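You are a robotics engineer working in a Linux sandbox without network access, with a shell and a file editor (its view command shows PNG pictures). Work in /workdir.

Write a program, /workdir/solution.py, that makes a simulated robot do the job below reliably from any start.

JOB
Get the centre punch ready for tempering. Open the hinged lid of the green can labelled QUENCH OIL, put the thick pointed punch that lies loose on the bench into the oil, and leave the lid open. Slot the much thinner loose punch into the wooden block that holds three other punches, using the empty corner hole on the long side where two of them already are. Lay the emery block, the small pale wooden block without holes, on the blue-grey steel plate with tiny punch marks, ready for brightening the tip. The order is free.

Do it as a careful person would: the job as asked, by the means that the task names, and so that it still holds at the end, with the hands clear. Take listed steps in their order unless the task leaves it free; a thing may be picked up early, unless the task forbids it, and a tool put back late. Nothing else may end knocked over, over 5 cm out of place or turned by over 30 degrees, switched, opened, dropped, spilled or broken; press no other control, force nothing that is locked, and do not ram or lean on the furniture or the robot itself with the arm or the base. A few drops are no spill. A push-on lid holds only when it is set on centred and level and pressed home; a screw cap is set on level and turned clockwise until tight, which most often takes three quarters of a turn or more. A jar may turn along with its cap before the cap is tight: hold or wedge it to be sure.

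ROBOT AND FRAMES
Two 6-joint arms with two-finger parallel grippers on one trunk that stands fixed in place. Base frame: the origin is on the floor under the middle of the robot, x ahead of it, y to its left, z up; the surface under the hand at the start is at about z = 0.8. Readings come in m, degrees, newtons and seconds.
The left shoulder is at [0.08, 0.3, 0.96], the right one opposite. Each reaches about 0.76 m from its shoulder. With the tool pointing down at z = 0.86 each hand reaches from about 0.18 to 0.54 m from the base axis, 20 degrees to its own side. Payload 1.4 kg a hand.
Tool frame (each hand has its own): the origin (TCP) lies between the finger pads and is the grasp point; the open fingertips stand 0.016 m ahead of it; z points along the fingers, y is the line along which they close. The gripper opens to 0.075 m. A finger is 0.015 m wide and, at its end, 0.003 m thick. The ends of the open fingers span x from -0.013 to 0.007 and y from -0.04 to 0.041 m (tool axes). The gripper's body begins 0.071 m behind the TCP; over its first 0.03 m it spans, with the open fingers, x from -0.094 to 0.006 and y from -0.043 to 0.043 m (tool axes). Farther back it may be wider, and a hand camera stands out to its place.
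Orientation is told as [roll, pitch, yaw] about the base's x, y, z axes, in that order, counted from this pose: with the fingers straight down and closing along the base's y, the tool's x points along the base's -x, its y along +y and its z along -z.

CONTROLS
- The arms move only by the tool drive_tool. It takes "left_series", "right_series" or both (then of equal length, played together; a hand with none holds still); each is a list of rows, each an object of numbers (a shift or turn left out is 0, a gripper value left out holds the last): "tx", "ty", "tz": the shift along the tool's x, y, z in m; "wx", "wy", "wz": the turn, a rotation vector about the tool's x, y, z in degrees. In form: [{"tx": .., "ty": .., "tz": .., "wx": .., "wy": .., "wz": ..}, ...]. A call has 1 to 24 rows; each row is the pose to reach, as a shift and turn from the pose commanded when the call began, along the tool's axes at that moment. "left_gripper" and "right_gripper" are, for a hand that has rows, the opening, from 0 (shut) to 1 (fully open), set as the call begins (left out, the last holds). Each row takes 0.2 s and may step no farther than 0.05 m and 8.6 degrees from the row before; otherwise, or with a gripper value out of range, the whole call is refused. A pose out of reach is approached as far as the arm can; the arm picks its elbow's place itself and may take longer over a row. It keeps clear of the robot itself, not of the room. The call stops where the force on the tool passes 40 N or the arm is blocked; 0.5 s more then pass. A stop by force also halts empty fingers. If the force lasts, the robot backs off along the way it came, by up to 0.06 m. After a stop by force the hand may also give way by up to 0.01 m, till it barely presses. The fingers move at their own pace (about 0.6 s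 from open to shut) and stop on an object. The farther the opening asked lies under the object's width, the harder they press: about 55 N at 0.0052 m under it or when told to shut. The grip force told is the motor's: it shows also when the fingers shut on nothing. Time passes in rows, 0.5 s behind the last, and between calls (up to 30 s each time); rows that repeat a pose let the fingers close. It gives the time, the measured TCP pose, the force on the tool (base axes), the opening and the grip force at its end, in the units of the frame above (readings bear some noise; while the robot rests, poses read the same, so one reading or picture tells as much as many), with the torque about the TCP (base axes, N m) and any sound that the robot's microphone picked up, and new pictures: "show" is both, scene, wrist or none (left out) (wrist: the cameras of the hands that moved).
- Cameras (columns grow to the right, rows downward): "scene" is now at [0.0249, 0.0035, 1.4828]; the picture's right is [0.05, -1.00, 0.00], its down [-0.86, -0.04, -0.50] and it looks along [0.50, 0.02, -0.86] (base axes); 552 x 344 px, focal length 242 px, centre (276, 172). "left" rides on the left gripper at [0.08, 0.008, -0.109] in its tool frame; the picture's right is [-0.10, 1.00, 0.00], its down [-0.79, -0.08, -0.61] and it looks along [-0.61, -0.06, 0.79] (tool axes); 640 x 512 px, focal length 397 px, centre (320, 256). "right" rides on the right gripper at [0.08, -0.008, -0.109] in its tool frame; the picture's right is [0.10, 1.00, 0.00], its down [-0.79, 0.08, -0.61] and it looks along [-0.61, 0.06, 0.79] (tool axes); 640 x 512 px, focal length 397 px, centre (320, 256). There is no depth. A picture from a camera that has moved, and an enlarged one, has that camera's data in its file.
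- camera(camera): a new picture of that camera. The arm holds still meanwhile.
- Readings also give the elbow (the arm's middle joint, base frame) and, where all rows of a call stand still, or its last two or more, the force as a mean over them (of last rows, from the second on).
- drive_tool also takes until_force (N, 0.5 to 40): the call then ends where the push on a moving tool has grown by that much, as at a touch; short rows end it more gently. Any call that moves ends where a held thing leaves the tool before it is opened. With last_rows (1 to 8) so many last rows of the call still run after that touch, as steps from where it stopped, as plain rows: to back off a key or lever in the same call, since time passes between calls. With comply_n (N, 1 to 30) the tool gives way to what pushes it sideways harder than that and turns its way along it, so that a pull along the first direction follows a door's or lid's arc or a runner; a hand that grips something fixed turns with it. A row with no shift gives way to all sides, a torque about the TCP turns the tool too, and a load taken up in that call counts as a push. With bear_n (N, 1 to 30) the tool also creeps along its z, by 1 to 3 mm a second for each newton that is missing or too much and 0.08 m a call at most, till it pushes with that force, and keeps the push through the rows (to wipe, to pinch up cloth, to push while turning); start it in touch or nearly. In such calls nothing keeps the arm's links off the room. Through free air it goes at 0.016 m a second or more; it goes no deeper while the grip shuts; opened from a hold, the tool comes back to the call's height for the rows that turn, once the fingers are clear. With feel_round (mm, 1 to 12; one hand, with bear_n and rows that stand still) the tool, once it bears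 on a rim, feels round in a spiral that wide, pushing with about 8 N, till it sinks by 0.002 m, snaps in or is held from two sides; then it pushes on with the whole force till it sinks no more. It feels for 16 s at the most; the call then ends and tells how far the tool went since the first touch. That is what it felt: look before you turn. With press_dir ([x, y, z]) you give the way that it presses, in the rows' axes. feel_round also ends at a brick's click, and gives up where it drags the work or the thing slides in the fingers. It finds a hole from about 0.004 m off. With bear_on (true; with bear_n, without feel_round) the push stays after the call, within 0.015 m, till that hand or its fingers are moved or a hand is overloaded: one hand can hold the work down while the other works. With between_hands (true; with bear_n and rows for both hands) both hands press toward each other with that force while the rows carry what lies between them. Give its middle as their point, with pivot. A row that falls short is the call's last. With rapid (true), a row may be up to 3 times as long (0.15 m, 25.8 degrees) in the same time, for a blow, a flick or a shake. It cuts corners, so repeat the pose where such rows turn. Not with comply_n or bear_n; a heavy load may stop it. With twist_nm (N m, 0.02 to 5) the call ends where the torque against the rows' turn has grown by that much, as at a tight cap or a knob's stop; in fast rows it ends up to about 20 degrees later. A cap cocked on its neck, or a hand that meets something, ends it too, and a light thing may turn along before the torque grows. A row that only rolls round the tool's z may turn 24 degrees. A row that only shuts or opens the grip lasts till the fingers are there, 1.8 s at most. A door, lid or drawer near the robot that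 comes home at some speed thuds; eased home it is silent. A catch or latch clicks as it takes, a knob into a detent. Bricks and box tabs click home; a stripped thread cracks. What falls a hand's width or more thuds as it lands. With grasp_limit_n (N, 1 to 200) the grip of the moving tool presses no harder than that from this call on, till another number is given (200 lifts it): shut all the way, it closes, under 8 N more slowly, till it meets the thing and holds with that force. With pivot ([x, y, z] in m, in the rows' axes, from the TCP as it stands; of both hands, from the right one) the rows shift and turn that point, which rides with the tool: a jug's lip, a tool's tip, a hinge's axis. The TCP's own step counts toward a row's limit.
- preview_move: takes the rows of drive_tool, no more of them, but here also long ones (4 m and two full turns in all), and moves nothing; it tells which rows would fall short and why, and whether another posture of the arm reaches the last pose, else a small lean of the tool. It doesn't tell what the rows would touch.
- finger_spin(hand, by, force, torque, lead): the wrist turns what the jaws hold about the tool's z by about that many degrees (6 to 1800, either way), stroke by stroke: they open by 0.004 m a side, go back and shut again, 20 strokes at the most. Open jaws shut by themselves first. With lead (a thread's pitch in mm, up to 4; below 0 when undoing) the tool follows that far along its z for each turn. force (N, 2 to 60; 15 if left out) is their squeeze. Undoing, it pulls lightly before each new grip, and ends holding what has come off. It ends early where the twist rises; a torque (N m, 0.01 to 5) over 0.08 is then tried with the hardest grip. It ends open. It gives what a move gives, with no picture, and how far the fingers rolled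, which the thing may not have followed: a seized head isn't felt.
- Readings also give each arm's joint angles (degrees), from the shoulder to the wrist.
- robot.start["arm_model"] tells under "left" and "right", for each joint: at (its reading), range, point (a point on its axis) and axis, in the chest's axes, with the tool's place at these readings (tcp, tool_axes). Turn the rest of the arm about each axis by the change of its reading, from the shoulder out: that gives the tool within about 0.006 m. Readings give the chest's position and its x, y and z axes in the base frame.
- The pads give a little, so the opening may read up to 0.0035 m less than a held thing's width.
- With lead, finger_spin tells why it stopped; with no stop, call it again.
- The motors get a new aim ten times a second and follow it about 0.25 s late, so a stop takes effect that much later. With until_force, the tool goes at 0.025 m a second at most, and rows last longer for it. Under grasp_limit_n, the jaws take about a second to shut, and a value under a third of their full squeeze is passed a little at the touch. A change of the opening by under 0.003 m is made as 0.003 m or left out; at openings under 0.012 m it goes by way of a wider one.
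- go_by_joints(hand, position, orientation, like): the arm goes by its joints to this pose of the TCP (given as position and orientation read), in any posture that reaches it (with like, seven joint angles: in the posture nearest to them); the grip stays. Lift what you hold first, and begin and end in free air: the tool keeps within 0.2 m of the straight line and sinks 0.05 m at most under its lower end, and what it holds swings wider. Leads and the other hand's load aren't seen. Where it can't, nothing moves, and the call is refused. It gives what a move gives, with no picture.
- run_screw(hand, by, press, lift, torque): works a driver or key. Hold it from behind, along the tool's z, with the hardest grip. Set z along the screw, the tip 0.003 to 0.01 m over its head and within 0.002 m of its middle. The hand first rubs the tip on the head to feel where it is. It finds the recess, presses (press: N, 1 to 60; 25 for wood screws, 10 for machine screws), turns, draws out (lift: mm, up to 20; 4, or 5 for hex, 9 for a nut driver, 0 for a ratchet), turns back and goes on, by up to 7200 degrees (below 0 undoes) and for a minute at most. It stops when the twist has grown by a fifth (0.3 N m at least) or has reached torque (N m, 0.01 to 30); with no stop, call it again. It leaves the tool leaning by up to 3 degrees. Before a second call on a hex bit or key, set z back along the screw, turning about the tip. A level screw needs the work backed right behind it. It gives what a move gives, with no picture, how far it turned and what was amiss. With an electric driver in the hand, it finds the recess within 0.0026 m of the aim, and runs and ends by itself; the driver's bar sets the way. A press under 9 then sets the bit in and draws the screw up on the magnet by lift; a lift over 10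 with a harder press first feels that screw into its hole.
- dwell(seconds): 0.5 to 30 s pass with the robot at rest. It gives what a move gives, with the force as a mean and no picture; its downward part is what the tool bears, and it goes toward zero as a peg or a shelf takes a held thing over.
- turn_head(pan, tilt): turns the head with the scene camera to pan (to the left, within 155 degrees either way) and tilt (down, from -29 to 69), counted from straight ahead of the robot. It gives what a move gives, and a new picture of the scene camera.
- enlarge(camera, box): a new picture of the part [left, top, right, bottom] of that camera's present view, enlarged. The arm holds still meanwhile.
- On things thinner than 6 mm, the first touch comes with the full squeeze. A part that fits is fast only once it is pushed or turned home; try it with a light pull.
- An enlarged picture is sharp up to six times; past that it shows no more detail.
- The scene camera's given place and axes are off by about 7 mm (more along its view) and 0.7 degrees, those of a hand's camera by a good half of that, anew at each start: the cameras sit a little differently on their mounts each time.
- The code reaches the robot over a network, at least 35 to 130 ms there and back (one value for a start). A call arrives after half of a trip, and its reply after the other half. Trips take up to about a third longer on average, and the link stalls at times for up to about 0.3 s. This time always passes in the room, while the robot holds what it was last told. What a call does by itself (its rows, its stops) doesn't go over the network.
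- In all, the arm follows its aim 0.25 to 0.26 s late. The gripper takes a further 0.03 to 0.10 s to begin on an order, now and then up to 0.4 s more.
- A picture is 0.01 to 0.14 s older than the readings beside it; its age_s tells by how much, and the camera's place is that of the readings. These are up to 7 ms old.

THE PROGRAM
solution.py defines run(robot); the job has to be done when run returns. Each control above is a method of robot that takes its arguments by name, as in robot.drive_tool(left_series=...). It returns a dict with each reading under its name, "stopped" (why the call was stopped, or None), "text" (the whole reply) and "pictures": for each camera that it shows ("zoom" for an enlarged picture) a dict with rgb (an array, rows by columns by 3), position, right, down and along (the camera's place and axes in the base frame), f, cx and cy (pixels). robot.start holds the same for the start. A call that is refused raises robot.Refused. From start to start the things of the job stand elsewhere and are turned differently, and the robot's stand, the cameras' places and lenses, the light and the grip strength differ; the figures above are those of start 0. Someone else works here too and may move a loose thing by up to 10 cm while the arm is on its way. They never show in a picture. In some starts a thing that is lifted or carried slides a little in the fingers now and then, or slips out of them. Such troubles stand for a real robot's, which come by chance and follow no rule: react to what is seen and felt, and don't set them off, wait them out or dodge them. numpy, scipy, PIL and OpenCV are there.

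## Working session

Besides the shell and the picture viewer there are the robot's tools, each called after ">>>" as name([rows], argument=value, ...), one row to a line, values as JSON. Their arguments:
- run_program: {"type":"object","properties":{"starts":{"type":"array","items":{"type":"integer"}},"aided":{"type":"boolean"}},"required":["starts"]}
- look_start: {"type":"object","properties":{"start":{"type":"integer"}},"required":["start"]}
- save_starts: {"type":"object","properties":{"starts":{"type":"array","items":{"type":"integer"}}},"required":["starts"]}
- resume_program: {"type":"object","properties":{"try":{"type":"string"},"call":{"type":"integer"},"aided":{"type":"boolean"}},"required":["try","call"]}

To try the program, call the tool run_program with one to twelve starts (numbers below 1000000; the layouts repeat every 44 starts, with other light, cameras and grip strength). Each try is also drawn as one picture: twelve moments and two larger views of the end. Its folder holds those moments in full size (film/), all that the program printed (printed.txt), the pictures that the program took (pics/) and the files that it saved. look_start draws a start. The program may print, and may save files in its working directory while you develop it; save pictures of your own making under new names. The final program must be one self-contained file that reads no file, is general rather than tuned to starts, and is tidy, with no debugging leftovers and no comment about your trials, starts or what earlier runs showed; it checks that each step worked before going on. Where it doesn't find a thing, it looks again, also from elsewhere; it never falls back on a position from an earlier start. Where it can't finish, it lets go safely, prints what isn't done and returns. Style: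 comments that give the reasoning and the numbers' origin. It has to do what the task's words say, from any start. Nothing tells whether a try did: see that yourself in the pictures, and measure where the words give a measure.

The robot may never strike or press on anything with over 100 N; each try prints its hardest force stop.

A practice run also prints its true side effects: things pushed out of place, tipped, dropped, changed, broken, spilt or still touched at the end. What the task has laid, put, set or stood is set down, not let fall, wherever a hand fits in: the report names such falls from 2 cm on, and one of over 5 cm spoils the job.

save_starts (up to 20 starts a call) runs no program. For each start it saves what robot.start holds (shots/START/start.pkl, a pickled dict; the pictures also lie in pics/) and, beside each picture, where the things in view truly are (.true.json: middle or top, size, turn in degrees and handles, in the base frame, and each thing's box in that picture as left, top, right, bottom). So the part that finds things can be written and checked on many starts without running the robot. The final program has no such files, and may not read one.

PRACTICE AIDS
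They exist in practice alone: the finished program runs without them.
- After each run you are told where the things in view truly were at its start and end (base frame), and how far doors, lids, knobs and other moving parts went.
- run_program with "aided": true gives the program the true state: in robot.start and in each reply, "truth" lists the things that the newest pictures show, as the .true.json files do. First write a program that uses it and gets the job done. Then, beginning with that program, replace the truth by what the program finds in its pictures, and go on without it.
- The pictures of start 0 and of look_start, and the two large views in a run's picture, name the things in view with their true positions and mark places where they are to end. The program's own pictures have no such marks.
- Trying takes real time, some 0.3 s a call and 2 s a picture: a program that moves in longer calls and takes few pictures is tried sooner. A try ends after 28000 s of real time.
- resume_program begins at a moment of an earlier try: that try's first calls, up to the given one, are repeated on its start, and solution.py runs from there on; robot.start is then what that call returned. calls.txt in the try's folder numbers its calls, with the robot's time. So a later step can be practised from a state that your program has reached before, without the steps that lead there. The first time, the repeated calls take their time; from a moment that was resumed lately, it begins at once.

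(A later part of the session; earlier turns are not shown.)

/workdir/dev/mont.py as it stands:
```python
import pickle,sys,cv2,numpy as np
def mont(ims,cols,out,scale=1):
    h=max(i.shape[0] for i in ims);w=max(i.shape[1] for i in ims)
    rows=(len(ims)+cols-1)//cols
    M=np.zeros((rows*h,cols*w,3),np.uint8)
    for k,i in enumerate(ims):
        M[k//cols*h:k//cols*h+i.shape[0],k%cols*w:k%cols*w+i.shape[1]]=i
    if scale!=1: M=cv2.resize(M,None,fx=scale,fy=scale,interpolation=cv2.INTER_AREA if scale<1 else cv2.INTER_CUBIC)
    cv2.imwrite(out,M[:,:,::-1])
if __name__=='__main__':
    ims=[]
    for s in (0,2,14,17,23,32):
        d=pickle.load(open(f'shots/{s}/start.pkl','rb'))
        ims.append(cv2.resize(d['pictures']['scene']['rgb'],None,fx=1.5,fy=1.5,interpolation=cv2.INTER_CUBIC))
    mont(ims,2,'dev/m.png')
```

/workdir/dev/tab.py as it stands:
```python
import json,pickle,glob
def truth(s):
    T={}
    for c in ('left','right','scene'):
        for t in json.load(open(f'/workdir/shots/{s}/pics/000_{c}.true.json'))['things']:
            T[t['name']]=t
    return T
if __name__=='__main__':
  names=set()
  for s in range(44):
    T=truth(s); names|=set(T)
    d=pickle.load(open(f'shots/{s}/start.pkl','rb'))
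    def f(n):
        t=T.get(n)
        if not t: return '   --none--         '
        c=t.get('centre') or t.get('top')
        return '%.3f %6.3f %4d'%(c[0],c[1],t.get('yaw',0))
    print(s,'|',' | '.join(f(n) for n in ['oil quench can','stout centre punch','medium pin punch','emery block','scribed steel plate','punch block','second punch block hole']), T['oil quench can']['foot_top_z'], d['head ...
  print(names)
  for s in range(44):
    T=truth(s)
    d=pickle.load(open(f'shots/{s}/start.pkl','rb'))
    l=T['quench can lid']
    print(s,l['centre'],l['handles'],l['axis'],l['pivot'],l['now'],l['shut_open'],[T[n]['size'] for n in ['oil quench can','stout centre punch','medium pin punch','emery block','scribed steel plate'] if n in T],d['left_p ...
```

```bash
cd /workdir; python3 -c "import matplotlib; print(matplotlib.__version__)"; cat > dev/t1.py <<'E'
import pickle,numpy as np
np.set_printoptions(suppress=True,linewidth=200,precision=2)
L=pickle.load(open('runs/009_start8/log.pkl','rb'))
prev=None
for k,(tag,qs,q,F,T) in enumerate(L):
    if tag=='rand' and k%59>14: prev=q; continue
    if tag=='pre': prev=q; continue
    print('%7s'%tag,'cmd-prev',' '.join('%5.1f'%v for v in (qs[-1]-prev if prev is not None else q*0)),' | cmd-meas',' '.join('%5.1f'%v for v in qs[-1]-q))
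    prev=q
E
python3 dev/t1.py
```

```text
   sync cmd-prev  -0.0   0.0   0.0   0.0   0.0  -0.0  | cmd-meas  -0.2   0.7  -0.3   0.1   0.1   0.1
   rand cmd-prev   0.3  -0.2  -2.1  -1.8   1.4   1.8  | cmd-meas   0.1  -0.1  -0.5  -0.3   0.3   0.3
   rand cmd-prev   0.0   1.7   1.5   3.3   0.3  -3.4  | cmd-meas   0.1   0.9   0.1   0.7   0.2  -0.1
   rand cmd-prev   1.1  -1.9   0.8  -2.3   0.4   2.1  | cmd-meas   0.3  -1.3   0.0  -0.4   0.3   0.3
   rand cmd-prev  -1.9   0.3  -2.8  -0.6  -0.5   0.7  | cmd-meas  -0.4   0.2  -1.3   0.5  -0.2   0.5
   rand cmd-prev   0.9   0.0   2.6   3.9  -0.2   0.5  | cmd-meas   0.4   0.0  -0.1   0.6  -0.2   0.4
   rand cmd-prev   0.7   0.1  -3.6  -0.4  -0.8  -1.0  | cmd-meas   0.2   0.2   0.1  -0.3  -0.3  -0.4
   rand cmd-prev  -0.7   2.2   3.3  -1.8  -0.1  -0.3  | cmd-meas  -0.3   0.9   0.6  -0.8  -0.2  -0.1
   rand cmd-prev   0.2  -1.3  -1.5   1.4  -1.6   1.1  | cmd-meas  -0.1  -1.1  -0.4  -0.1  -0.4   0.2
   rand cmd-prev  -2.2   0.8   1.1  -2.7   2.2  -2.1  | cmd-meas  -0.4   0.6   0.7  -0.8   0.1  -0.4
   rand cmd-prev   0.6  -2.1  -0.6   1.4  -2.5  -0.4  | cmd-meas   0.2  -1.4  -0.4  -0.0  -0.4  -0.2
   rand cmd-prev   0.5  -1.2  -1.8  -0.9  -0.1   2.3  | cmd-meas   0.1  -0.6  -0.3  -0.4  -0.1   0.1
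   rand cmd-prev  -0.7   2.4   0.8  -2.3   1.2   1.1  | cmd-meas  -0.3   1.1  -0.0   0.0   0.1   0.1
   rand cmd-prev   0.7   1.1   0.5   1.3   0.1   0.4  | cmd-meas   0.4   0.7   0.5   0.0   0.1   0.2
   rand cmd-prev   2.4  -1.3   1.5   0.3  -0.3  -0.7  | cmd-meas   0.1  -1.0   0.3   0.1  -0.2  -0.3
  ramp1 cmd-prev  -2.3  -2.5   0.7  -2.4  -2.8  -1.9  | cmd-meas  -0.4  -0.9  -0.1  -0.3  -0.4  -0.2
  ramp1 cmd-prev   1.6   2.1  -3.7   2.3   2.2   2.4  | cmd-meas   0.3   1.2  -1.3   1.1   0.1   0.4
  ramp1 cmd-prev  -1.7  -1.8   2.3  -1.5  -2.5  -2.2  | cmd-meas  -0.4  -1.1   0.1  -0.3  -0.1  -0.4
  ramp1 cmd-prev   1.6   1.9  -3.5   2.3   2.5   2.2  | cmd-meas   0.3   1.1  -0.8   0.5   0.0   0.2
  ramp1 cmd-prev  -1.7  -1.9   2.8  -2.1  -2.6  -2.4  | cmd-meas  -0.6  -1.0   0.2  -0.2  -0.7  -0.4
  ramp1 cmd-prev   1.4   2.0  -3.4   2.4   1.9   2.2  | cmd-meas   0.2   1.1  -0.8   0.8   0.1   0.0
  ramp4 cmd-prev  -1.8  -1.9   2.8  -1.8  -2.5  -2.6  | cmd-meas  -0.3  -1.0   0.3  -0.3  -0.5  -0.4
  ramp4 cmd-prev   1.7   2.0  -3.3   2.3   2.1   2.2  | cmd-meas   0.3   1.2  -1.3   0.9   0.6   0.3
  ramp4 cmd-prev  -1.7  -1.8   2.3  -1.7  -2.0  -2.3  | cmd-meas  -0.1  -0.8  -0.1  -0.0   0.0  -0.2
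  ramp4 cmd-prev   1.9   2.2  -3.7   2.6   2.6   2.4  | cmd-meas   0.3   1.0  -0.8   0.6   0.7   0.6
  ramp4 cmd-prev  -1.7  -2.0   2.8  -2.0  -1.9  -2.0  | cmd-meas  -0.3  -1.1   0.5  -0.8  -0.5  -0.4
  ramp4 cmd-prev   1.7   1.9  -3.1   1.8   2.1   2.2  | cmd-meas   0.2   1.1  -1.2   0.8   0.3   0.3
 dither cmd-prev  -1.4   1.0   0.9  -0.2  -1.4   1.2  | cmd-meas   0.1   0.0  -0.2  -0.0   0.3   0.2
 dither cmd-prev   1.1   0.8  -2.0  -1.0   2.0  -1.4  | cmd-meas   0.1   0.3  -0.3   0.1   0.1   0.1
 dither cmd-prev  -1.3  -0.3  -2.7   2.4  -1.1  -0.9  | cmd-meas   0.2   0.2  -0.4  -0.1   0.2   0.2
 dither cmd-prev  -2.0  -0.5  -1.2  -0.4  -1.2   0.4  | cmd-meas   0.0  -0.2  -0.2  -0.0  -0.0   0.0
 dither cmd-prev  -1.2   0.9  -1.6   0.4  -0.1   0.2  | cmd-meas   0.1   0.2  -0.1   0.0   0.2   0.1
 dither cmd-prev   1.4  -0.2  -2.0   0.9  -1.0  -0.9  | cmd-meas   0.0  -0.3  -0.2   0.2   0.2   0.2
 dither cmd-prev  -1.3  -0.5   0.9  -0.4  -0.9   0.8  | cmd-meas   0.0  -0.0  -0.2   0.1   0.1   0.3
 dither cmd-prev   0.7   0.2  -1.0   1.7   0.7   2.6  | cmd-meas   0.1   0.0  -0.5   0.4   0.2  -0.0
   sync cmd-prev  -0.4 -30.7  45.2 -15.0 -20.4  49.0  | cmd-meas  -0.2  -0.7   0.5  -0.6  -0.6   0.3
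   rand cmd-prev   1.2  -1.0   2.4   1.3  -0.6   1.3  | cmd-meas   0.2  -0.6   0.4   0.2  -0.3   0.3
   rand cmd-prev   0.5  -0.4  -0.0  -0.9  -1.1   0.4  | cmd-meas   0.1  -0.4  -0.1  -0.1  -0.4  -0.0
   rand cmd-prev  -1.3  -1.9  -2.0  -2.6   0.3  -1.4  | cmd-meas  -0.4  -0.7  -0.4  -0.6   0.2  -0.3
   rand cmd-prev  -1.0   1.2  -1.5   2.8   1.0   1.3  | cmd-meas  -0.2   0.6  -0.3   0.1   0.3   0.5
   rand cmd-prev   1.7   0.6  -0.6  -0.8  -0.1   0.5  | cmd-meas   0.3   0.6  -0.4  -0.3  -0.1   0.1
   rand cmd-prev  -1.2   1.6   3.4  -1.7  -1.7  -1.6  | cmd-meas  -0.4   0.4   0.7  -0.4  -0.3  -0.2
   rand cmd-prev   0.5  -1.1  -0.9  -1.3   1.9  -0.7  | cmd-meas   0.2  -0.8  -0.6  -0.5   0.2  -0.3
   rand cmd-prev  -2.0   0.9  -0.7   0.9   0.9  -1.1  | cmd-meas  -0.3   0.7  -0.3   0.2  -0.0  -0.4
   rand cmd-prev   1.7  -1.5  -1.9   1.0  -2.1   0.6  | cmd-meas   0.2  -0.7  -0.9   0.6  -0.5  -0.1
   rand cmd-prev   1.2  -1.2   0.4  -2.0  -1.3   2.1  | cmd-meas   0.4  -0.8   0.2  -0.0  -0.0   0.2
   rand cmd-prev  -0.2   0.6  -0.9   2.1  -0.7  -0.4  | cmd-meas  -0.1   0.5  -0.8   0.7  -0.4  -0.3
   rand cmd-prev  -0.4   0.9   0.7  -1.2   0.6  -0.9  | cmd-meas  -0.2   0.4   0.6  -0.4   0.2  -0.2
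   rand cmd-prev  -1.5   1.8   1.9  -0.1   1.6   0.3  | cmd-meas  -0.3   0.8  -0.0   0.1   0.4  -0.0
   rand cmd-prev  -1.4  -1.9  -0.8   3.1  -0.6  -1.8  | cmd-meas  -0.2  -0.9  -0.6   0.2  -0.1  -0.2
  ramp1 cmd-prev  -1.7  -2.6   1.2  -0.7  -1.5  -1.5  | cmd-meas  -0.3  -0.8   0.2  -0.1  -0.3  -0.2
  ramp1 cmd-prev   1.7   2.2  -3.4   2.5   2.3   2.4  | cmd-meas   0.3   0.7  -0.5   0.3   0.2   0.3
  ramp1 cmd-prev  -1.7  -2.3   3.1  -2.3  -2.4  -2.3  | cmd-meas  -0.4  -0.5   0.0  -0.3  -0.4  -0.2
  ramp1 cmd-prev   1.6   2.5  -3.6   2.3   2.2   2.4  | cmd-meas   0.3   0.5  -0.5   0.3   0.2   0.4
  ramp1 cmd-prev  -1.7  -2.5   3.1  -2.3  -2.4  -2.2  | cmd-meas  -0.3  -0.9   0.5  -0.7  -0.6  -0.1
  ramp1 cmd-prev   1.7   2.1  -3.1   1.9   2.0   2.5  | cmd-meas   0.2   0.7  -0.6   0.5   0.0   0.2
  ramp4 cmd-prev  -1.8  -2.3   3.0  -2.1  -2.6  -2.4  | cmd-meas  -0.3  -0.5   0.1  -0.1  -0.6  -0.3
  ramp4 cmd-prev   1.7   2.5  -3.5   2.5   2.0   2.3  | cmd-meas   0.3   0.4  -0.4   0.2   0.4   0.4
  ramp4 cmd-prev  -1.7  -2.6   3.2  -2.4  -2.2  -2.2  | cmd-meas  -0.2  -1.0   0.6  -0.6  -0.4  -0.4
  ramp4 cmd-prev   1.8   2.0  -3.0   2.0   2.2   2.2  | cmd-meas   0.2   0.6  -0.7   0.6   0.3   0.4
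  ramp4 cmd-prev  -1.8  -2.4   2.9  -2.0  -2.3  -2.2  | cmd-meas  -0.2  -0.7   0.3  -0.3  -0.3  -0.2
  ramp4 cmd-prev   1.8   2.3  -3.3   2.3   2.3   2.4  | cmd-meas   0.2   0.5  -0.5   0.4   0.4   0.5
 dither cmd-prev  -2.1  -0.1   1.9  -1.1  -1.9   0.7  | cmd-meas  -0.1  -0.0  -0.2   0.0  -0.1   0.0
 dither cmd-prev  -0.7  -0.1   1.2   1.1  -0.3   0.6  | cmd-meas  -0.1  -0.1  -0.1   0.1   0.2   0.2
 dither cmd-prev   0.7  -0.7  -0.5   0.6  -0.7  -1.0  | cmd-meas  -0.2  -0.1  -0.2   0.2  -0.0   0.0
 dither cmd-prev  -0.2   0.8  -1.3   1.5   0.9  -2.0  | cmd-meas   0.1  -0.0  -0.2  -0.0   0.1  -0.1
 dither cmd-prev   1.9  -0.6   1.4  -1.3  -2.0  -0.8  | cmd-meas  -0.1  -0.2  -0.0   0.0  -0.0  -0.0
 dither cmd-prev  -0.9  -1.4  -0.6   1.3   0.7  -1.2  | cmd-meas   0.1  -0.2  -0.1   0.0   0.1   0.0
 dither cmd-prev  -1.3  -0.1  -1.6  -1.1  -1.6   1.5  | cmd-meas   0.0  -0.1  -0.1   0.1   0.1  -0.1
 dither cmd-prev  -1.5   1.0   0.0   0.3  -0.5   0.9  | cmd-meas  -0.1  -0.0  -0.3   0.2  -0.0   0.1Traceback (most recent call last):
  File "<string>", line 1, in <module>
    import matplotlib; print(matplotlib.__version__)
    ^^^^^^^^^^^^^^^^^
ModuleNotFoundError: No module named 'matplotlib'
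```

```bash
cd /workdir; mkdir -p dev/parts; cat > dev/parts/p0_head.py <<'E'
"""Get the centre punch ready for tempering.

The head camera maps the bench and finds the things by their outlines. The
hand cameras are located on that map by the bench's texture, which calibrates
the arms. Every grasp is planned together with its set-down, against a model
of the arm and of what stands on the bench, and every step is checked by a
fresh look before the next begins. Lengths are in metres, angles in radians.
"""
import itertools
from dataclasses import dataclass, replace

import cv2
import numpy as np
from scipy.optimize import least_squares
from scipy.spatial.transform import Rotation

DEG = np.pi / 180
UP = np.array([0.0, 0.0, 1.0])
HANDS = ("left", "right")
SIDE = {"left": 1.0, "right": -1.0}

# Sizes of the things, measured in enlarged pictures.
BENCH_Z = 0.8
CAN_RADIUS, CAN_FOOT, CAN_FLOOR_Z, LID_Z = 0.054, 0.12, 0.806, 0.986
HINGE_OUT, HINGE_Z = 0.059, 0.984       # the hinge pin, from the can's axis
KNOB_OUT, KNOB_Z = 0.030, 1.010         # the knob's head, opposite the hinge
KNOB_RADIUS, KNOB_HALF_HEIGHT = 0.011, 0.006
LID_STOP = 105 * DEG                    # the lid rests here, leaning back
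RACK = (0.135, 0.09, 0.06)              # the wooden block with six holes
HOLE_PITCH, HOLE_RADIUS, HOLE_FLOOR_Z = 0.042, 0.014, 0.812
RACK_TOP_Z = BENCH_Z + RACK[2]
STANDING_TOP_Z = 0.965                  # tip of the longest punch in the rack
SIZE = {"thin": (0.120, 0.014, 0.014), "thick": (0.116, 0.022, 0.022),
        "emery": (0.110, 0.042, 0.023), "plate": (0.100, 0.070, 0.012),
        "rack": RACK}


class Trouble(Exception):
    """A step did not go as planned; the caller looks again and retries."""


E
cat > dev/parts/p1_kin.py <<'E'
# ---------------------------------------------------------------- kinematics

def turn(axis, angle):
    """Rotation matrices about a base axis (0, 1, 2), for any array of angles."""
    angle = np.asarray(angle, float)
    i, j = (axis + 1) % 3, (axis + 2) % 3
    m = np.zeros(angle.shape + (3, 3))
    m[..., axis, axis] = 1
    m[..., i, i] = m[..., j, j] = np.cos(angle)
    m[..., j, i] = np.sin(angle)
    m[..., i, j] = -np.sin(angle)
    return m


def apply(rot, vector):
    return (rot @ np.asarray(vector, float)[..., None])[..., 0]


def flip(rot):
    return np.swapaxes(rot, -1, -2)


def norm(vector):
    return np.linalg.norm(vector, axis=-1)


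def unit(vector):
    return vector / norm(vector)[..., None]


def heading(yaw):
    return turn(2, yaw)[..., 0]


def wrap(angle, period=2 * np.pi):
    return (angle + period / 2) % period - period / 2


def grid(*axes):
    """Every combination of the given values, as one flat array per axis."""
    return [a.ravel() for a in np.meshgrid(*axes, indexing="ij")]


TOOL_DOWN = np.diag([-1.0, 1.0, -1.0])

# Link lengths and joint ranges, read off robot.start["arm_model"]. Its third
# joint is a dummy and is left out.
SHOULDER_OUT, UPPER_ARM, FOREARM, FOREARM_BEND, WRIST_LINK = 0.02, 0.264, 0.2522, 13.76 * DEG, 0.0739
WRIST_TO_TCP = np.array([0.044, 0.0, 0.1665])
Q_MIN = np.array([-148, -88, 2, -88, 2, -118]) * DEG
Q_MAX = np.array([173, 118, 175, 88, 178, 118]) * DEG
REAL_JOINTS = [0, 1, 3, 4, 5, 6]


def arm_base(hand):
    return np.array([0.06, 0.3 * SIDE[hand], 0.96])


def links(hand, q):
    """Shoulder, elbow, wrist pitch and wrist centre points; wrist and tool axes."""
    side = SIDE[hand]
    plane = turn(2, -side * q[..., 0])
    shoulder = arm_base(hand) + SHOULDER_OUT * plane[..., 0]
    elbow = shoulder + UPPER_ARM * (plane @ turn(1, q[..., 1]))[..., 2]
    pitch = elbow + FOREARM * (plane @ turn(1, q[..., 1] + q[..., 2] - FOREARM_BEND))[..., 2]
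    wrist_axes = plane @ turn(1, q[..., 1:4].sum(-1))
    centre = pitch + WRIST_LINK * wrist_axes[..., 2]
    tool_axes = wrist_axes @ turn(0, -side * (q[..., 4] - np.pi / 2)) @ turn(2, -side * q[..., 5])
    return shoulder, elbow, pitch, centre, wrist_axes, tool_axes


def forward(hand, q):
    *_, centre, _, rot = links(hand, q)
    return centre + apply(rot, WRIST_TO_TCP), rot


def inverse(hand, pos, rot):
    """Joint angles for tool poses, and their slack.

    Slack is the least room left to a limit, in units of 10 degrees for a joint
    and of 0.02 m for the stretched arm; it is negative out of reach.
    """
    side = SIDE[hand]
    centre = pos - apply(rot, WRIST_TO_TCP) - arm_base(hand)
    azimuth = np.arctan2(centre[..., 1], centre[..., 0])
    local = turn(2, -azimuth) @ rot
    swing = np.arcsin(np.clip(-local[..., 1, 2], -1, 1))
    pitch = np.arctan2(local[..., 0, 2], local[..., 2, 2]) % (2 * np.pi)
    roll = np.arctan2(local[..., 1, 0], local[..., 1, 1])
    out = norm(centre[..., :2]) - SHOULDER_OUT - WRIST_LINK * np.sin(pitch)
    up = centre[..., 2] - WRIST_LINK * np.cos(pitch)
    span = np.hypot(out, up)
    bend = np.arccos(np.clip((span**2 - UPPER_ARM**2 - FOREARM**2) / (2 * UPPER_ARM * FOREARM), -1, 1))
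    lift = np.arctan2(out, up) - np.arctan2(FOREARM * np.sin(bend), UPPER_ARM + FOREARM * np.cos(bend))
    q = np.stack([-side * azimuth, lift, bend + FOREARM_BEND, pitch - lift - bend - FOREARM_BEND,
                  np.pi / 2 - side * swing, -side * roll], -1)
    slack = np.minimum(q - Q_MIN, Q_MAX - q).min(-1) / (10 * DEG)
    # Near the end of its swing the wrist's pitch and roll axes line up, and a
    # small change of pose takes a large change of both.
    slack = np.minimum(slack, (76 * DEG - abs(swing)) / (10 * DEG))
    return q, np.minimum(slack, (UPPER_ARM + FOREARM - span) / 0.02)


def tool_axes(yaw, pitch, lean=0.0):
    """The tool, pitched forward from pointing down, leant sideways and yawed."""
    return turn(2, yaw) @ turn(0, lean) @ turn(1, -np.asarray(pitch)) @ TOOL_DOWN


# ------------------------------------------------------ shapes and clearance

@dataclass
class Thing:
    """A thing on the bench. Its x axis runs along its length: toward the tip
    for a punch, from the hinge to the knob for the can, and for the rack away
    from the end with the hole to be filled. `detail` is the lid's angle for
    the can and the side (1 or -1, along y) of that hole for the rack."""
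    kind: str
    x: float
    y: float
    yaw: float
    detail: float = 0.0

    @property
    def axes(self):
        return turn(2, self.yaw)

    @property
    def centre(self):
        return self.at(0, 0, BENCH_Z + (SIZE[self.kind][2] / 2 if self.kind in SIZE else 0))

    def at(self, along, across, z):
        return np.array([self.x, self.y, z]) + self.axes @ [along, across, 0]


def lid_frame(can, angle):
    """The hinge point and the lid's axes (x toward the knob, z its normal)."""
    return can.at(-HINGE_OUT, 0, HINGE_Z), can.axes @ turn(1, -np.asarray(angle))


LID_MIDDLE = np.array([HINGE_OUT, 0, LID_Z - HINGE_Z])
KNOB_MIDDLE = np.array([HINGE_OUT + KNOB_OUT, 0, KNOB_Z - HINGE_Z])


def goal_hole(rack):
    return rack.at(-HOLE_PITCH, rack.detail * HOLE_PITCH / 2, RACK_TOP_Z)


def box(centre, axes, size):
    """The signed distance to a box, as a function of points."""
    def distance(points):
        d = abs((points - centre) @ axes) - np.asarray(size) / 2
        return norm(np.maximum(d, 0)) + np.minimum(d.max(-1), 0)
    return distance


def cylinder(centre, axis, radius, length):
    def distance(points):
        along = (points - centre) @ axis
        across = np.sqrt(np.maximum(((points - centre)**2).sum(-1) - along**2, 0)) - radius
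        along = abs(along) - length / 2
        return (np.hypot(np.maximum(across, 0), np.maximum(along, 0))
                + np.minimum(np.maximum(across, along), 0))
    return distance


def post(foot, radius, top_z):
    return cylinder(np.array([foot[0], foot[1], (BENCH_Z + top_z) / 2]), UP, radius, top_z - BENCH_Z)


def lid_solids(can, angle, with_knob=True):
    hinge, axes = lid_frame(can, angle)
    parts = [cylinder(hinge + axes @ LID_MIDDLE, axes[:, 2], CAN_RADIUS + 0.001, 0.004)]
    if with_knob:
        parts.append(cylinder(hinge + axes @ (KNOB_MIDDLE - [0, 0, 0.009]), axes[:, 2], KNOB_RADIUS, 0.03))
    return parts


def can_solids(can):
    return [post(can.centre, CAN_RADIUS + 0.001, HINGE_Z - 0.002),
            box(can.centre, can.axes, (CAN_FOOT, CAN_FOOT, 0.012)),
            box(can.at(-HINGE_OUT, 0, HINGE_Z - 0.008), can.axes, (0.012, 0.032, 0.026))]


def standing_solids(rack):
    """The punches in the rack: two in line with the goal hole, one beside the far one."""
    across = rack.detail * HOLE_PITCH / 2
    return [post(rack.at(a, b, 0), 0.011, top) for a, b, top in
            ((0, across, 0.945), (HOLE_PITCH, across, STANDING_TOP_Z), (HOLE_PITCH, -across, STANDING_TOP_Z))]


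def solids(thing):
    if thing.kind == "can":
        return can_solids(thing) + lid_solids(thing, thing.detail)
    if thing.kind == "slotted":     # the thin punch in its hole, leaning any way
        return [post(thing.centre, 0.035, HOLE_FLOOR_Z + SIZE["thin"][0])]
    if thing.kind == "laid":        # the emery block on the plate
        return [box(thing.at(0, 0, BENCH_Z + 0.024), thing.axes, SIZE["emery"])]
    whole = [box(thing.centre, thing.axes, SIZE[thing.kind])]
    return whole + standing_solids(thing) if thing.kind == "rack" else whole


def bench_solid(points):
    return points[..., 2] - BENCH_Z


def obstacles(things, without=()):
    return [s for name, thing in things.items() if name not in without for s in solids(thing)]


# The hand in tool axes, measured in side views: a finger's outline as x, z and
# thickness there, then rail, motor, camera strut and camera as x, y, z, radius.
FINGER = np.array([
    (0.007, 0.016, 0.003), (-0.008, 0.016, 0.003), (0.007, 0, 0.005), (-0.022, 0, 0.005),
    (0.007, -0.02, 0.009), (-0.015, -0.02, 0.009), (-0.036, -0.016, 0.008), (-0.05, -0.031, 0.012),
    (0.007, -0.04, 0.015), (-0.022, -0.042, 0.016), (-0.069, -0.043, 0.016), (-0.094, -0.049, 0.02),
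    (0.007, -0.062, 0.025), (-0.025, -0.062, 0.025), (-0.058, -0.062, 0.025), (-0.094, -0.066, 0.025)])
BODY = np.array([(x, y, -0.08, 0.013) for x in (-0.083, -0.057, -0.031, -0.005) for y in (-0.04, -0.013, 0.013, 0.04)]
                + [(-0.044, 0, z, 0.033) for z in (-0.11, -0.14, -0.17)] + [(-0.082, 0, -0.1, 0.018)]
                + [(x, 0.005, -0.127, 0.009) for x in (0.01, 0.035, 0.06)] + [(0.091, 0.009, -0.124, 0.02)])
FULL_GAP, FINGERTIP_Z = 0.075, 0.016


def finger_points(gap):
    x, z, thickness = FINGER.T
    return np.concatenate([np.stack([x, side * (gap / 2 + t), z], -1)
                           for side in (1, -1) for t in (0 * thickness, thickness)])


def body_balls(hand, q):
    """Centres and radii of balls that cover the arm and the hand, fingers apart."""
    _, elbow, pitch, centre, wrist_axes, rot = links(hand, q)
    on_hand = (centre + apply(rot, WRIST_TO_TCP))[..., None, :] + (BODY[:, :3] * [1, SIDE[hand], 1]) @ flip(rot)
    motor = centre - 0.055 * wrist_axes[..., 0]
    on_arm = np.stack([motor] + [pitch + f * (elbow - pitch) for f in (0, 0.2, 0.4, 0.6)], -2)
    return np.concatenate([on_hand, on_arm], -2), np.concatenate([BODY[:, 3], [0.045] * 5])


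def own_clearance(hand, q):
    """Room between the hand's camera and its own forearm and upper arm."""
    shoulder, elbow, pitch, centre, _, rot = links(hand, q)
    camera = centre + apply(rot, WRIST_TO_TCP + BODY[-1, :3] * [1, SIDE[hand], 1])
    room = []
    for a, b in ((shoulder, elbow), (elbow, pitch)):
        f = np.clip(((camera - a) * (b - a)).sum(-1) / ((b - a)**2).sum(-1), 0, 1)
        room.append(norm(camera - a - f[..., None] * (b - a)) - 0.07)
    return np.minimum(*room)


def clearance(hand, q, gap, shapes, load=None, tips_on_bench=False):
    """The least distance of arm, hand and load (points in tool axes) from the
    shapes and the bench. `tips_on_bench` lets fingers and load reach the bench."""
    pos, rot = forward(hand, q)
    local = finger_points(gap)
    exempt = local[:, 2] > -0.01
    if load is not None:
        local, exempt = np.concatenate([local, load]), np.concatenate([exempt, np.ones(len(load), bool)])
    balls, radii = body_balls(hand, q)
    points = np.concatenate([pos[..., None, :] + local @ flip(rot), balls], -2)
    radii = np.concatenate([np.zeros(len(local)), radii])
    room = bench_solid(points)
    if tips_on_bench:
        room[..., np.flatnonzero(exempt)] = 1.0
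    for shape in shapes:
        room = np.minimum(room, shape(points))
    return np.minimum((room - radii).min(-1), own_clearance(hand, q))


E
cat > dev/common.py <<'E'
import sys,glob,json,pickle,time
sys.path.insert(0,'/workdir/dev')
import numpy as np
np.set_printoptions(suppress=True,linewidth=200,precision=3)
def source():
    return ''.join(open(f).read() for f in sorted(glob.glob('/workdir/dev/parts/p*.py')))
open('/tmp/sol_all.py','w').write(source())
sys.path.insert(0,'/tmp')
from sol_all import *
from tab import truth
from mont import mont
def things_from(T):
    W={}
    for k,n in (('thin','medium pin punch'),('thick','stout centre punch'),('emery','emery block'),('plate','scribed steel plate')):
        if n in T: W[k]=Thing(k,*T[n]['centre'][:2],T[n]['yaw']*DEG)
    W['can']=Thing('can',*T['oil quench can']['centre'][:2],(T['oil quench can']['yaw']-90)*DEG,0.0)
    W['rack']=Thing('rack',*T['punch block']['centre'][:2],0.0,-1.0)
    return W
def layout(s): return things_from(truth(s%44))
E
cat > dev/t1.py <<'E'
from common import *
for s in (0,1,6):
    T=truth(s);W=layout(s); h,a=lid_frame(W['can'],0); print(h,T['quench can lid']['pivot'],h+a@KNOB_MIDDLE,T['quench can lid']['handles'],goal_hole(W['rack']))
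# rise from the start
for s in range(44):
    d=pickle.load(open(f'/workdir/shots/{s}/start.pkl','rb')); W=layout(s); out=[]
    for h in HANDS:
        q=np.array(d[h+'_joint angles'])[REAL_JOINTS]*DEG
        p,R=forward(h,q)
        qs=inverse(h,p+np.linspace(0,0.05,6)[:,None]*UP,R)[0]
        qs=np.concatenate([qs,qs[-1]+np.linspace(0,-22*DEG,12)[:,None]*np.eye(6)[1]])
        c=clearance(h,qs,0.075,obstacles(W)); out.append('%.3f %.3f %.3f z%.2f'%(c[0],c.min(),c[-1],forward(h,qs[-1])[0][2]))
    print(s,out,[round(d['pictures'][c]['f']) for c in ('scene','left','right')])
E
cd dev; python3 t1.py
```

```text
[0.495 0.021 0.984] [0.495, 0.021, 0.984] [0.584 0.015 1.01 ] [[0.584, 0.015, 1.01]] [0.488 0.289 0.86 ]
[0.704 0.046 0.984] [0.704, 0.046, 0.984] [ 0.668 -0.035  1.01 ] [[0.668, -0.036, 1.01]] [0.488 0.239 0.86 ]
[ 0.527 -0.1    0.984] [0.527, -0.1, 0.984] [ 0.56  -0.017  1.01 ] [[0.56, -0.017, 1.01]] [0.538 0.089 0.86 ]
0 ['0.031 0.031 0.059 z1.06', '0.050 0.050 0.060 z1.06'] [242, 397, 397]
1 ['0.031 0.031 0.054 z1.06', '0.046 0.046 0.060 z1.06'] [253, 397, 397]
2 ['0.069 0.059 0.059 z1.06', '0.047 0.047 0.061 z1.06'] [206, 397, 397]
3 ['0.058 0.057 0.057 z1.02', '0.047 0.047 0.059 z1.05'] [255, 397, 397]
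4 ['0.058 0.057 0.057 z1.02', '0.045 0.045 0.059 z1.05'] [240, 397, 397]
5 ['0.007 0.007 0.060 z1.06', '0.068 0.060 0.060 z1.05'] [273, 397, 397]
6 ['0.070 0.059 0.059 z1.06', '0.050 0.050 0.060 z1.06'] [229, 397, 397]
7 ['0.069 0.060 0.060 z1.06', '0.068 0.059 0.059 z1.05'] [216, 397, 397]
8 ['0.008 0.008 0.059 z1.06', '0.068 0.061 0.061 z1.06'] [236, 397, 397]
9 ['0.057 0.057 0.057 z1.02', '0.068 0.060 0.060 z1.06'] [255, 397, 397]
10 ['0.073 0.056 0.056 z1.06', '0.068 0.060 0.060 z1.06'] [265, 397, 397]
11 ['0.049 0.049 0.060 z1.06', '0.068 0.060 0.060 z1.06'] [212, 397, 397]
12 ['0.061 0.060 0.060 z1.06', '0.045 0.045 0.060 z1.05'] [284, 397, 397]
13 ['0.048 0.048 0.060 z1.06', '0.045 0.045 0.060 z1.06'] [245, 397, 397]
14 ['0.011 0.011 0.056 z1.06', '0.068 0.059 0.059 z1.05'] [216, 397, 397]
15 ['0.068 0.058 0.058 z1.06', '0.045 0.045 0.060 z1.05'] [215, 397, 397]
16 ['0.028 0.028 0.060 z1.06', '0.046 0.046 0.060 z1.06'] [223, 397, 397]
17 ['0.004 -0.002 0.055 z1.02', '0.068 0.060 0.060 z1.05'] [212, 397, 397]
18 ['0.027 0.027 0.060 z1.06', '0.046 0.046 0.061 z1.06'] [211, 397, 397]
19 ['0.028 0.028 0.060 z1.06', '0.051 0.051 0.060 z1.05'] [211, 397, 397]
20 ['0.013 0.013 0.060 z1.06', '0.045 0.045 0.060 z1.05'] [258, 397, 397]
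21 ['0.007 0.007 0.059 z1.06', '0.045 0.045 0.060 z1.06'] [223, 397, 397]
22 ['0.027 0.027 0.061 z1.06', '0.052 0.052 0.061 z1.06'] [284, 397, 397]
23 ['0.031 0.031 0.060 z1.06', '0.068 0.058 0.058 z1.05'] [239, 397, 397]
24 ['0.007 0.007 0.059 z1.06', '0.068 0.059 0.059 z1.05'] [232, 397, 397]
25 ['0.061 0.060 0.060 z1.06', '0.067 0.060 0.060 z1.05'] [275, 397, 397]
26 ['0.055 0.055 0.059 z1.06', '0.068 0.060 0.060 z1.05'] [286, 397, 397]
27 ['0.069 0.060 0.060 z1.06', '0.068 0.060 0.060 z1.05'] [284, 397, 397]
28 ['0.037 0.037 0.057 z1.02', '0.068 0.060 0.060 z1.06'] [224, 397, 397]
29 ['0.057 0.056 0.056 z1.02', '0.068 0.060 0.060 z1.05'] [227, 397, 397]
30 ['0.014 0.014 0.055 z1.06', '0.068 0.060 0.060 z1.05'] [211, 397, 397]
31 ['0.069 0.060 0.060 z1.06', '0.068 0.060 0.060 z1.05'] [212, 397, 397]
32 ['0.001 0.001 0.005 z1.10', '0.068 0.060 0.060 z1.06'] [270, 397, 397]
33 ['0.048 0.048 0.060 z1.06', '0.068 0.060 0.060 z1.06'] [278, 397, 397]
34 ['0.069 0.059 0.059 z1.06', '0.068 0.061 0.061 z1.06'] [217, 397, 397]
35 ['0.034 0.034 0.057 z1.06', '0.046 0.046 0.060 z1.06'] [270, 397, 397]
36 ['0.068 0.060 0.060 z1.06', '0.068 0.060 0.060 z1.05'] [257, 397, 397]
37 ['0.028 0.028 0.060 z1.06', '0.045 0.045 0.060 z1.06'] [268, 397, 397]
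38 ['0.028 0.028 0.061 z1.05', '0.067 0.059 0.059 z1.05'] [211, 397, 397]
39 ['0.019 0.019 0.057 z1.02', '0.062 0.060 0.060 z1.06'] [274, 397, 397]
40 ['0.027 0.027 0.060 z1.06', '0.045 0.045 0.060 z1.06'] [242, 397, 397]
41 ['0.029 0.029 0.059 z1.06', '0.060 0.060 0.060 z1.05'] [247, 397, 397]
42 ['0.011 0.011 0.066 z1.06', '0.068 0.060 0.060 z1.05'] [227, 397, 397]
43 ['0.013 0.013 0.059 z1.06', '0.045 0.045 0.060 z1.05'] [207, 397, 397]
```

```bash
cd /workdir/dev; cat > t3.py <<'E'
from common import *
def knob_grip(can,ang,spin,tilt):
    hinge,ax=lid_frame(can,ang)
    rot=ax@tool_axes(spin,tilt)
    return hinge+apply(ax,KNOB_MIDDLE)-apply(rot,[-0.004,0,0]),rot
ANG=np.arange(0,101,10)*DEG; SP=np.arange(-180,180,10)*DEG; TI=np.arange(-120,121,10)*DEG
def feas(hand,W):
    can=W['can']; base=obstacles(W,['can'])+can_solids(can)
    F=np.zeros((len(ANG),len(SP),len(TI)),bool)
    sp,ti=grid(SP,TI)
    for k,a in enumerate(ANG):
        q,sl=inverse(hand,*knob_grip(can,a,sp,ti)); ok=sl>0.4
        c=np.full(len(q),-1.); c[ok]=clearance(hand,q[ok],0.035,base+lid_solids(can,a,False))
        F[k]=(c>0.005).reshape(F.shape[1:])
    return F
def dp(F,ws=1.0,wt=1.0):
    C=np.where(F[0],0,np.inf); reach=0
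    for k in range(1,len(ANG)):
        N=np.full(C.shape,np.inf)
        for i in range(-2,3):
            for j in range(-2,3):
                S=np.roll(C,i,0); S=np.pad(S,((0,0),(2,2)),constant_values=np.inf)[:,2+j:2+j+len(TI)]
                N=np.minimum(N,S+10*np.hypot(ws*i,wt*j))
        N=np.where(F[k],N,np.inf)
        if not np.isfinite(N).any(): return ANG[k-1]/DEG,C.min()
        C=N
    return 100,C.min()
for s in range(44):
    W=layout(s); o=[]
    for h in HANDS:
        F=feas(h,W); rigid=np.logical_and.accumulate(F,0).any((1,2)).sum()*10-10
        o.append('%s rigid to %3d, dp %3d slip %4.0f n0 %3d'%(h[0],rigid,*dp(F),F[0].sum()))
    print(s,'%.2f %.2f %4.0f'%(W['can'].x,W['can'].y,wrap(W['can'].yaw)/DEG),o)
E
time python3 t3.py
```

```text
0 0.55 0.02   -4 ['l rigid to  90, dp 100 slip   10 n0  36', 'r rigid to 100, dp 100 slip    0 n0  36']
1 0.68 -0.01 -114 ['l rigid to 100, dp 100 slip    0 n0  22', 'r rigid to  30, dp  29 slip    0 n0  36']
2 0.74 0.08 -131 ['l rigid to  30, dp  29 slip    0 n0  20', 'r rigid to   0, dp   0 slip    0 n0   8']
3 0.62 0.08    8 ['l rigid to 100, dp 100 slip    0 n0  33', 'r rigid to  60, dp 100 slip   22 n0  16']
4 0.60 0.05   20 ['l rigid to 100, dp 100 slip    0 n0  34', 'r rigid to  50, dp 100 slip   37 n0  27']
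5 0.59 0.10  -15 ['l rigid to  50, dp  59 slip   10 n0  36', 'r rigid to 100, dp 100 slip    0 n0  25']
6 0.55 -0.04   68 ['l rigid to 100, dp 100 slip    0 n0  33', 'r rigid to 100, dp 100 slip    0 n0  36']
7 0.74 0.07  -93 ['l rigid to 100, dp 100 slip    0 n0  12', 'r rigid to   0, dp   0 slip    0 n0   1']
8 0.53 0.12  -14 ['l rigid to  60, dp 100 slip   20 n0  39', 'r rigid to 100, dp 100 slip    0 n0  32']
9 0.61 0.11  -39 ['l rigid to  70, dp 100 slip   20 n0  34', 'r rigid to 100, dp 100 slip    0 n0  21']
10 0.60 0.02   81 ['l rigid to 100, dp 100 slip    0 n0  33', 'r rigid to 100, dp 100 slip    0 n0  31']
11 0.60 0.04  -37 ['l rigid to  60, dp  80 slip   14 n0  31', 'r rigid to 100, dp 100 slip    0 n0  32']
12 0.63 -0.03  -34 ['l rigid to  50, dp  70 slip   28 n0  23', 'r rigid to 100, dp 100 slip    0 n0  32']
13 0.67 -0.01 -124 ['l rigid to 100, dp 100 slip    0 n0  25', 'r rigid to  30, dp  29 slip    0 n0  38']
14 0.57 0.27   21 ['l rigid to 100, dp 100 slip    0 n0  39', 'r rigid to -10, dp   0 slip  inf n0   0']
15 0.55 0.02  -89 ['l rigid to 100, dp 100 slip    0 n0  35', 'r rigid to 100, dp 100 slip    0 n0  41']
16 0.56 0.09 -178 ['l rigid to  60, dp  59 slip    0 n0  44', 'r rigid to  40, dp  40 slip    0 n0  41']
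17 0.45 0.21  -16 ['l rigid to  90, dp 100 slip   14 n0  53', 'r rigid to 100, dp 100 slip    0 n0  31']
18 0.61 0.10 -180 ['l rigid to  50, dp  50 slip    0 n0  38', 'r rigid to  30, dp  29 slip    0 n0  37']
19 0.52 0.04 -115 ['l rigid to 100, dp 100 slip    0 n0  42', 'r rigid to  50, dp  50 slip    0 n0  46']
20 0.52 0.04   41 ['l rigid to 100, dp 100 slip    0 n0  28', 'r rigid to  50, dp  50 slip    0 n0  36']
21 0.48 0.10  103 ['l rigid to 100, dp 100 slip    0 n0  52', 'r rigid to 100, dp 100 slip    0 n0  35']
22 0.57 0.08  -23 ['l rigid to  50, dp  50 slip    0 n0  33', 'r rigid to 100, dp 100 slip    0 n0  32']
23 0.63 0.17  -33 ['l rigid to  70, dp 100 slip   20 n0  29', 'r rigid to 100, dp 100 slip    0 n0   3']
24 0.63 0.11  168 ['l rigid to  40, dp  40 slip    0 n0  45', 'r rigid to  30, dp  29 slip    0 n0  32']
25 0.61 0.10   75 ['l rigid to 100, dp 100 slip    0 n0  29', 'r rigid to 100, dp 100 slip    0 n0  19']
26 0.58 0.12 -178 ['l rigid to  50, dp  50 slip    0 n0  50', 'r rigid to  40, dp  40 slip    0 n0  38']
27 0.54 0.02   13 ['l rigid to 100, dp 100 slip    0 n0  34', 'r rigid to  70, dp 100 slip   20 n0  34']
28 0.51 0.30  -70 ['l rigid to 100, dp 100 slip    0 n0  47', 'r rigid to  10, dp  10 slip    0 n0   9']
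29 0.61 0.03 -168 ['l rigid to  50, dp  50 slip    0 n0  42', 'r rigid to  40, dp  40 slip    0 n0  43']
30 0.61 0.15   -3 ['l rigid to  60, dp  80 slip   14 n0  34', 'r rigid to  70, dp 100 slip   10 n0   8']
31 0.71 0.10  100 ['l rigid to  60, dp  59 slip    0 n0  21', 'r rigid to -10, dp   0 slip  inf n0   0']
32 0.42 0.26  158 ['l rigid to  70, dp  80 slip   10 n0  69', 'r rigid to 100, dp 100 slip    0 n0  30']
33 0.65 0.00  134 ['l rigid to  30, dp  29 slip    0 n0  37', 'r rigid to 100, dp 100 slip    0 n0  33']
34 0.56 0.10  177 ['l rigid to  50, dp  50 slip    0 n0  52', 'r rigid to  40, dp  40 slip    0 n0  41']
35 0.61 0.19  179 ['l rigid to  50, dp  50 slip    0 n0  42', 'r rigid to  20, dp  20 slip    0 n0  18']
36 0.68 0.03  -94 ['l rigid to 100, dp 100 slip    0 n0  25', 'r rigid to  40, dp  40 slip    0 n0  29']
37 0.58 0.07  175 ['l rigid to  50, dp  50 slip    0 n0  44', 'r rigid to  50, dp  50 slip    0 n0  40']
38 0.53 0.04   93 ['l rigid to 100, dp 100 slip    0 n0  46', 'r rigid to 100, dp 100 slip    0 n0  36']
39 0.46 0.03  175 ['l rigid to  70, dp  70 slip    0 n0  56', 'r rigid to 100, dp 100 slip    0 n0  48']
40 0.66 0.04   80 ['l rigid to 100, dp 100 slip    0 n0  32', 'r rigid to 100, dp 100 slip    0 n0  14']
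41 0.66 0.02    1 ['l rigid to  60, dp 100 slip   14 n0  22', 'r rigid to  60, dp 100 slip   22 n0  16']
42 0.43 0.26   91 ['l rigid to 100, dp 100 slip    0 n0  59', 'r rigid to  80, dp 100 slip   10 n0  20']
43 0.59 0.06  -69 ['l rigid to 100, dp 100 slip    0 n0  32', 'r rigid to 100, dp 100 slip    0 n0  35']
real	0m6.110s
user	0m6.007s
sys	0m0.264s
```

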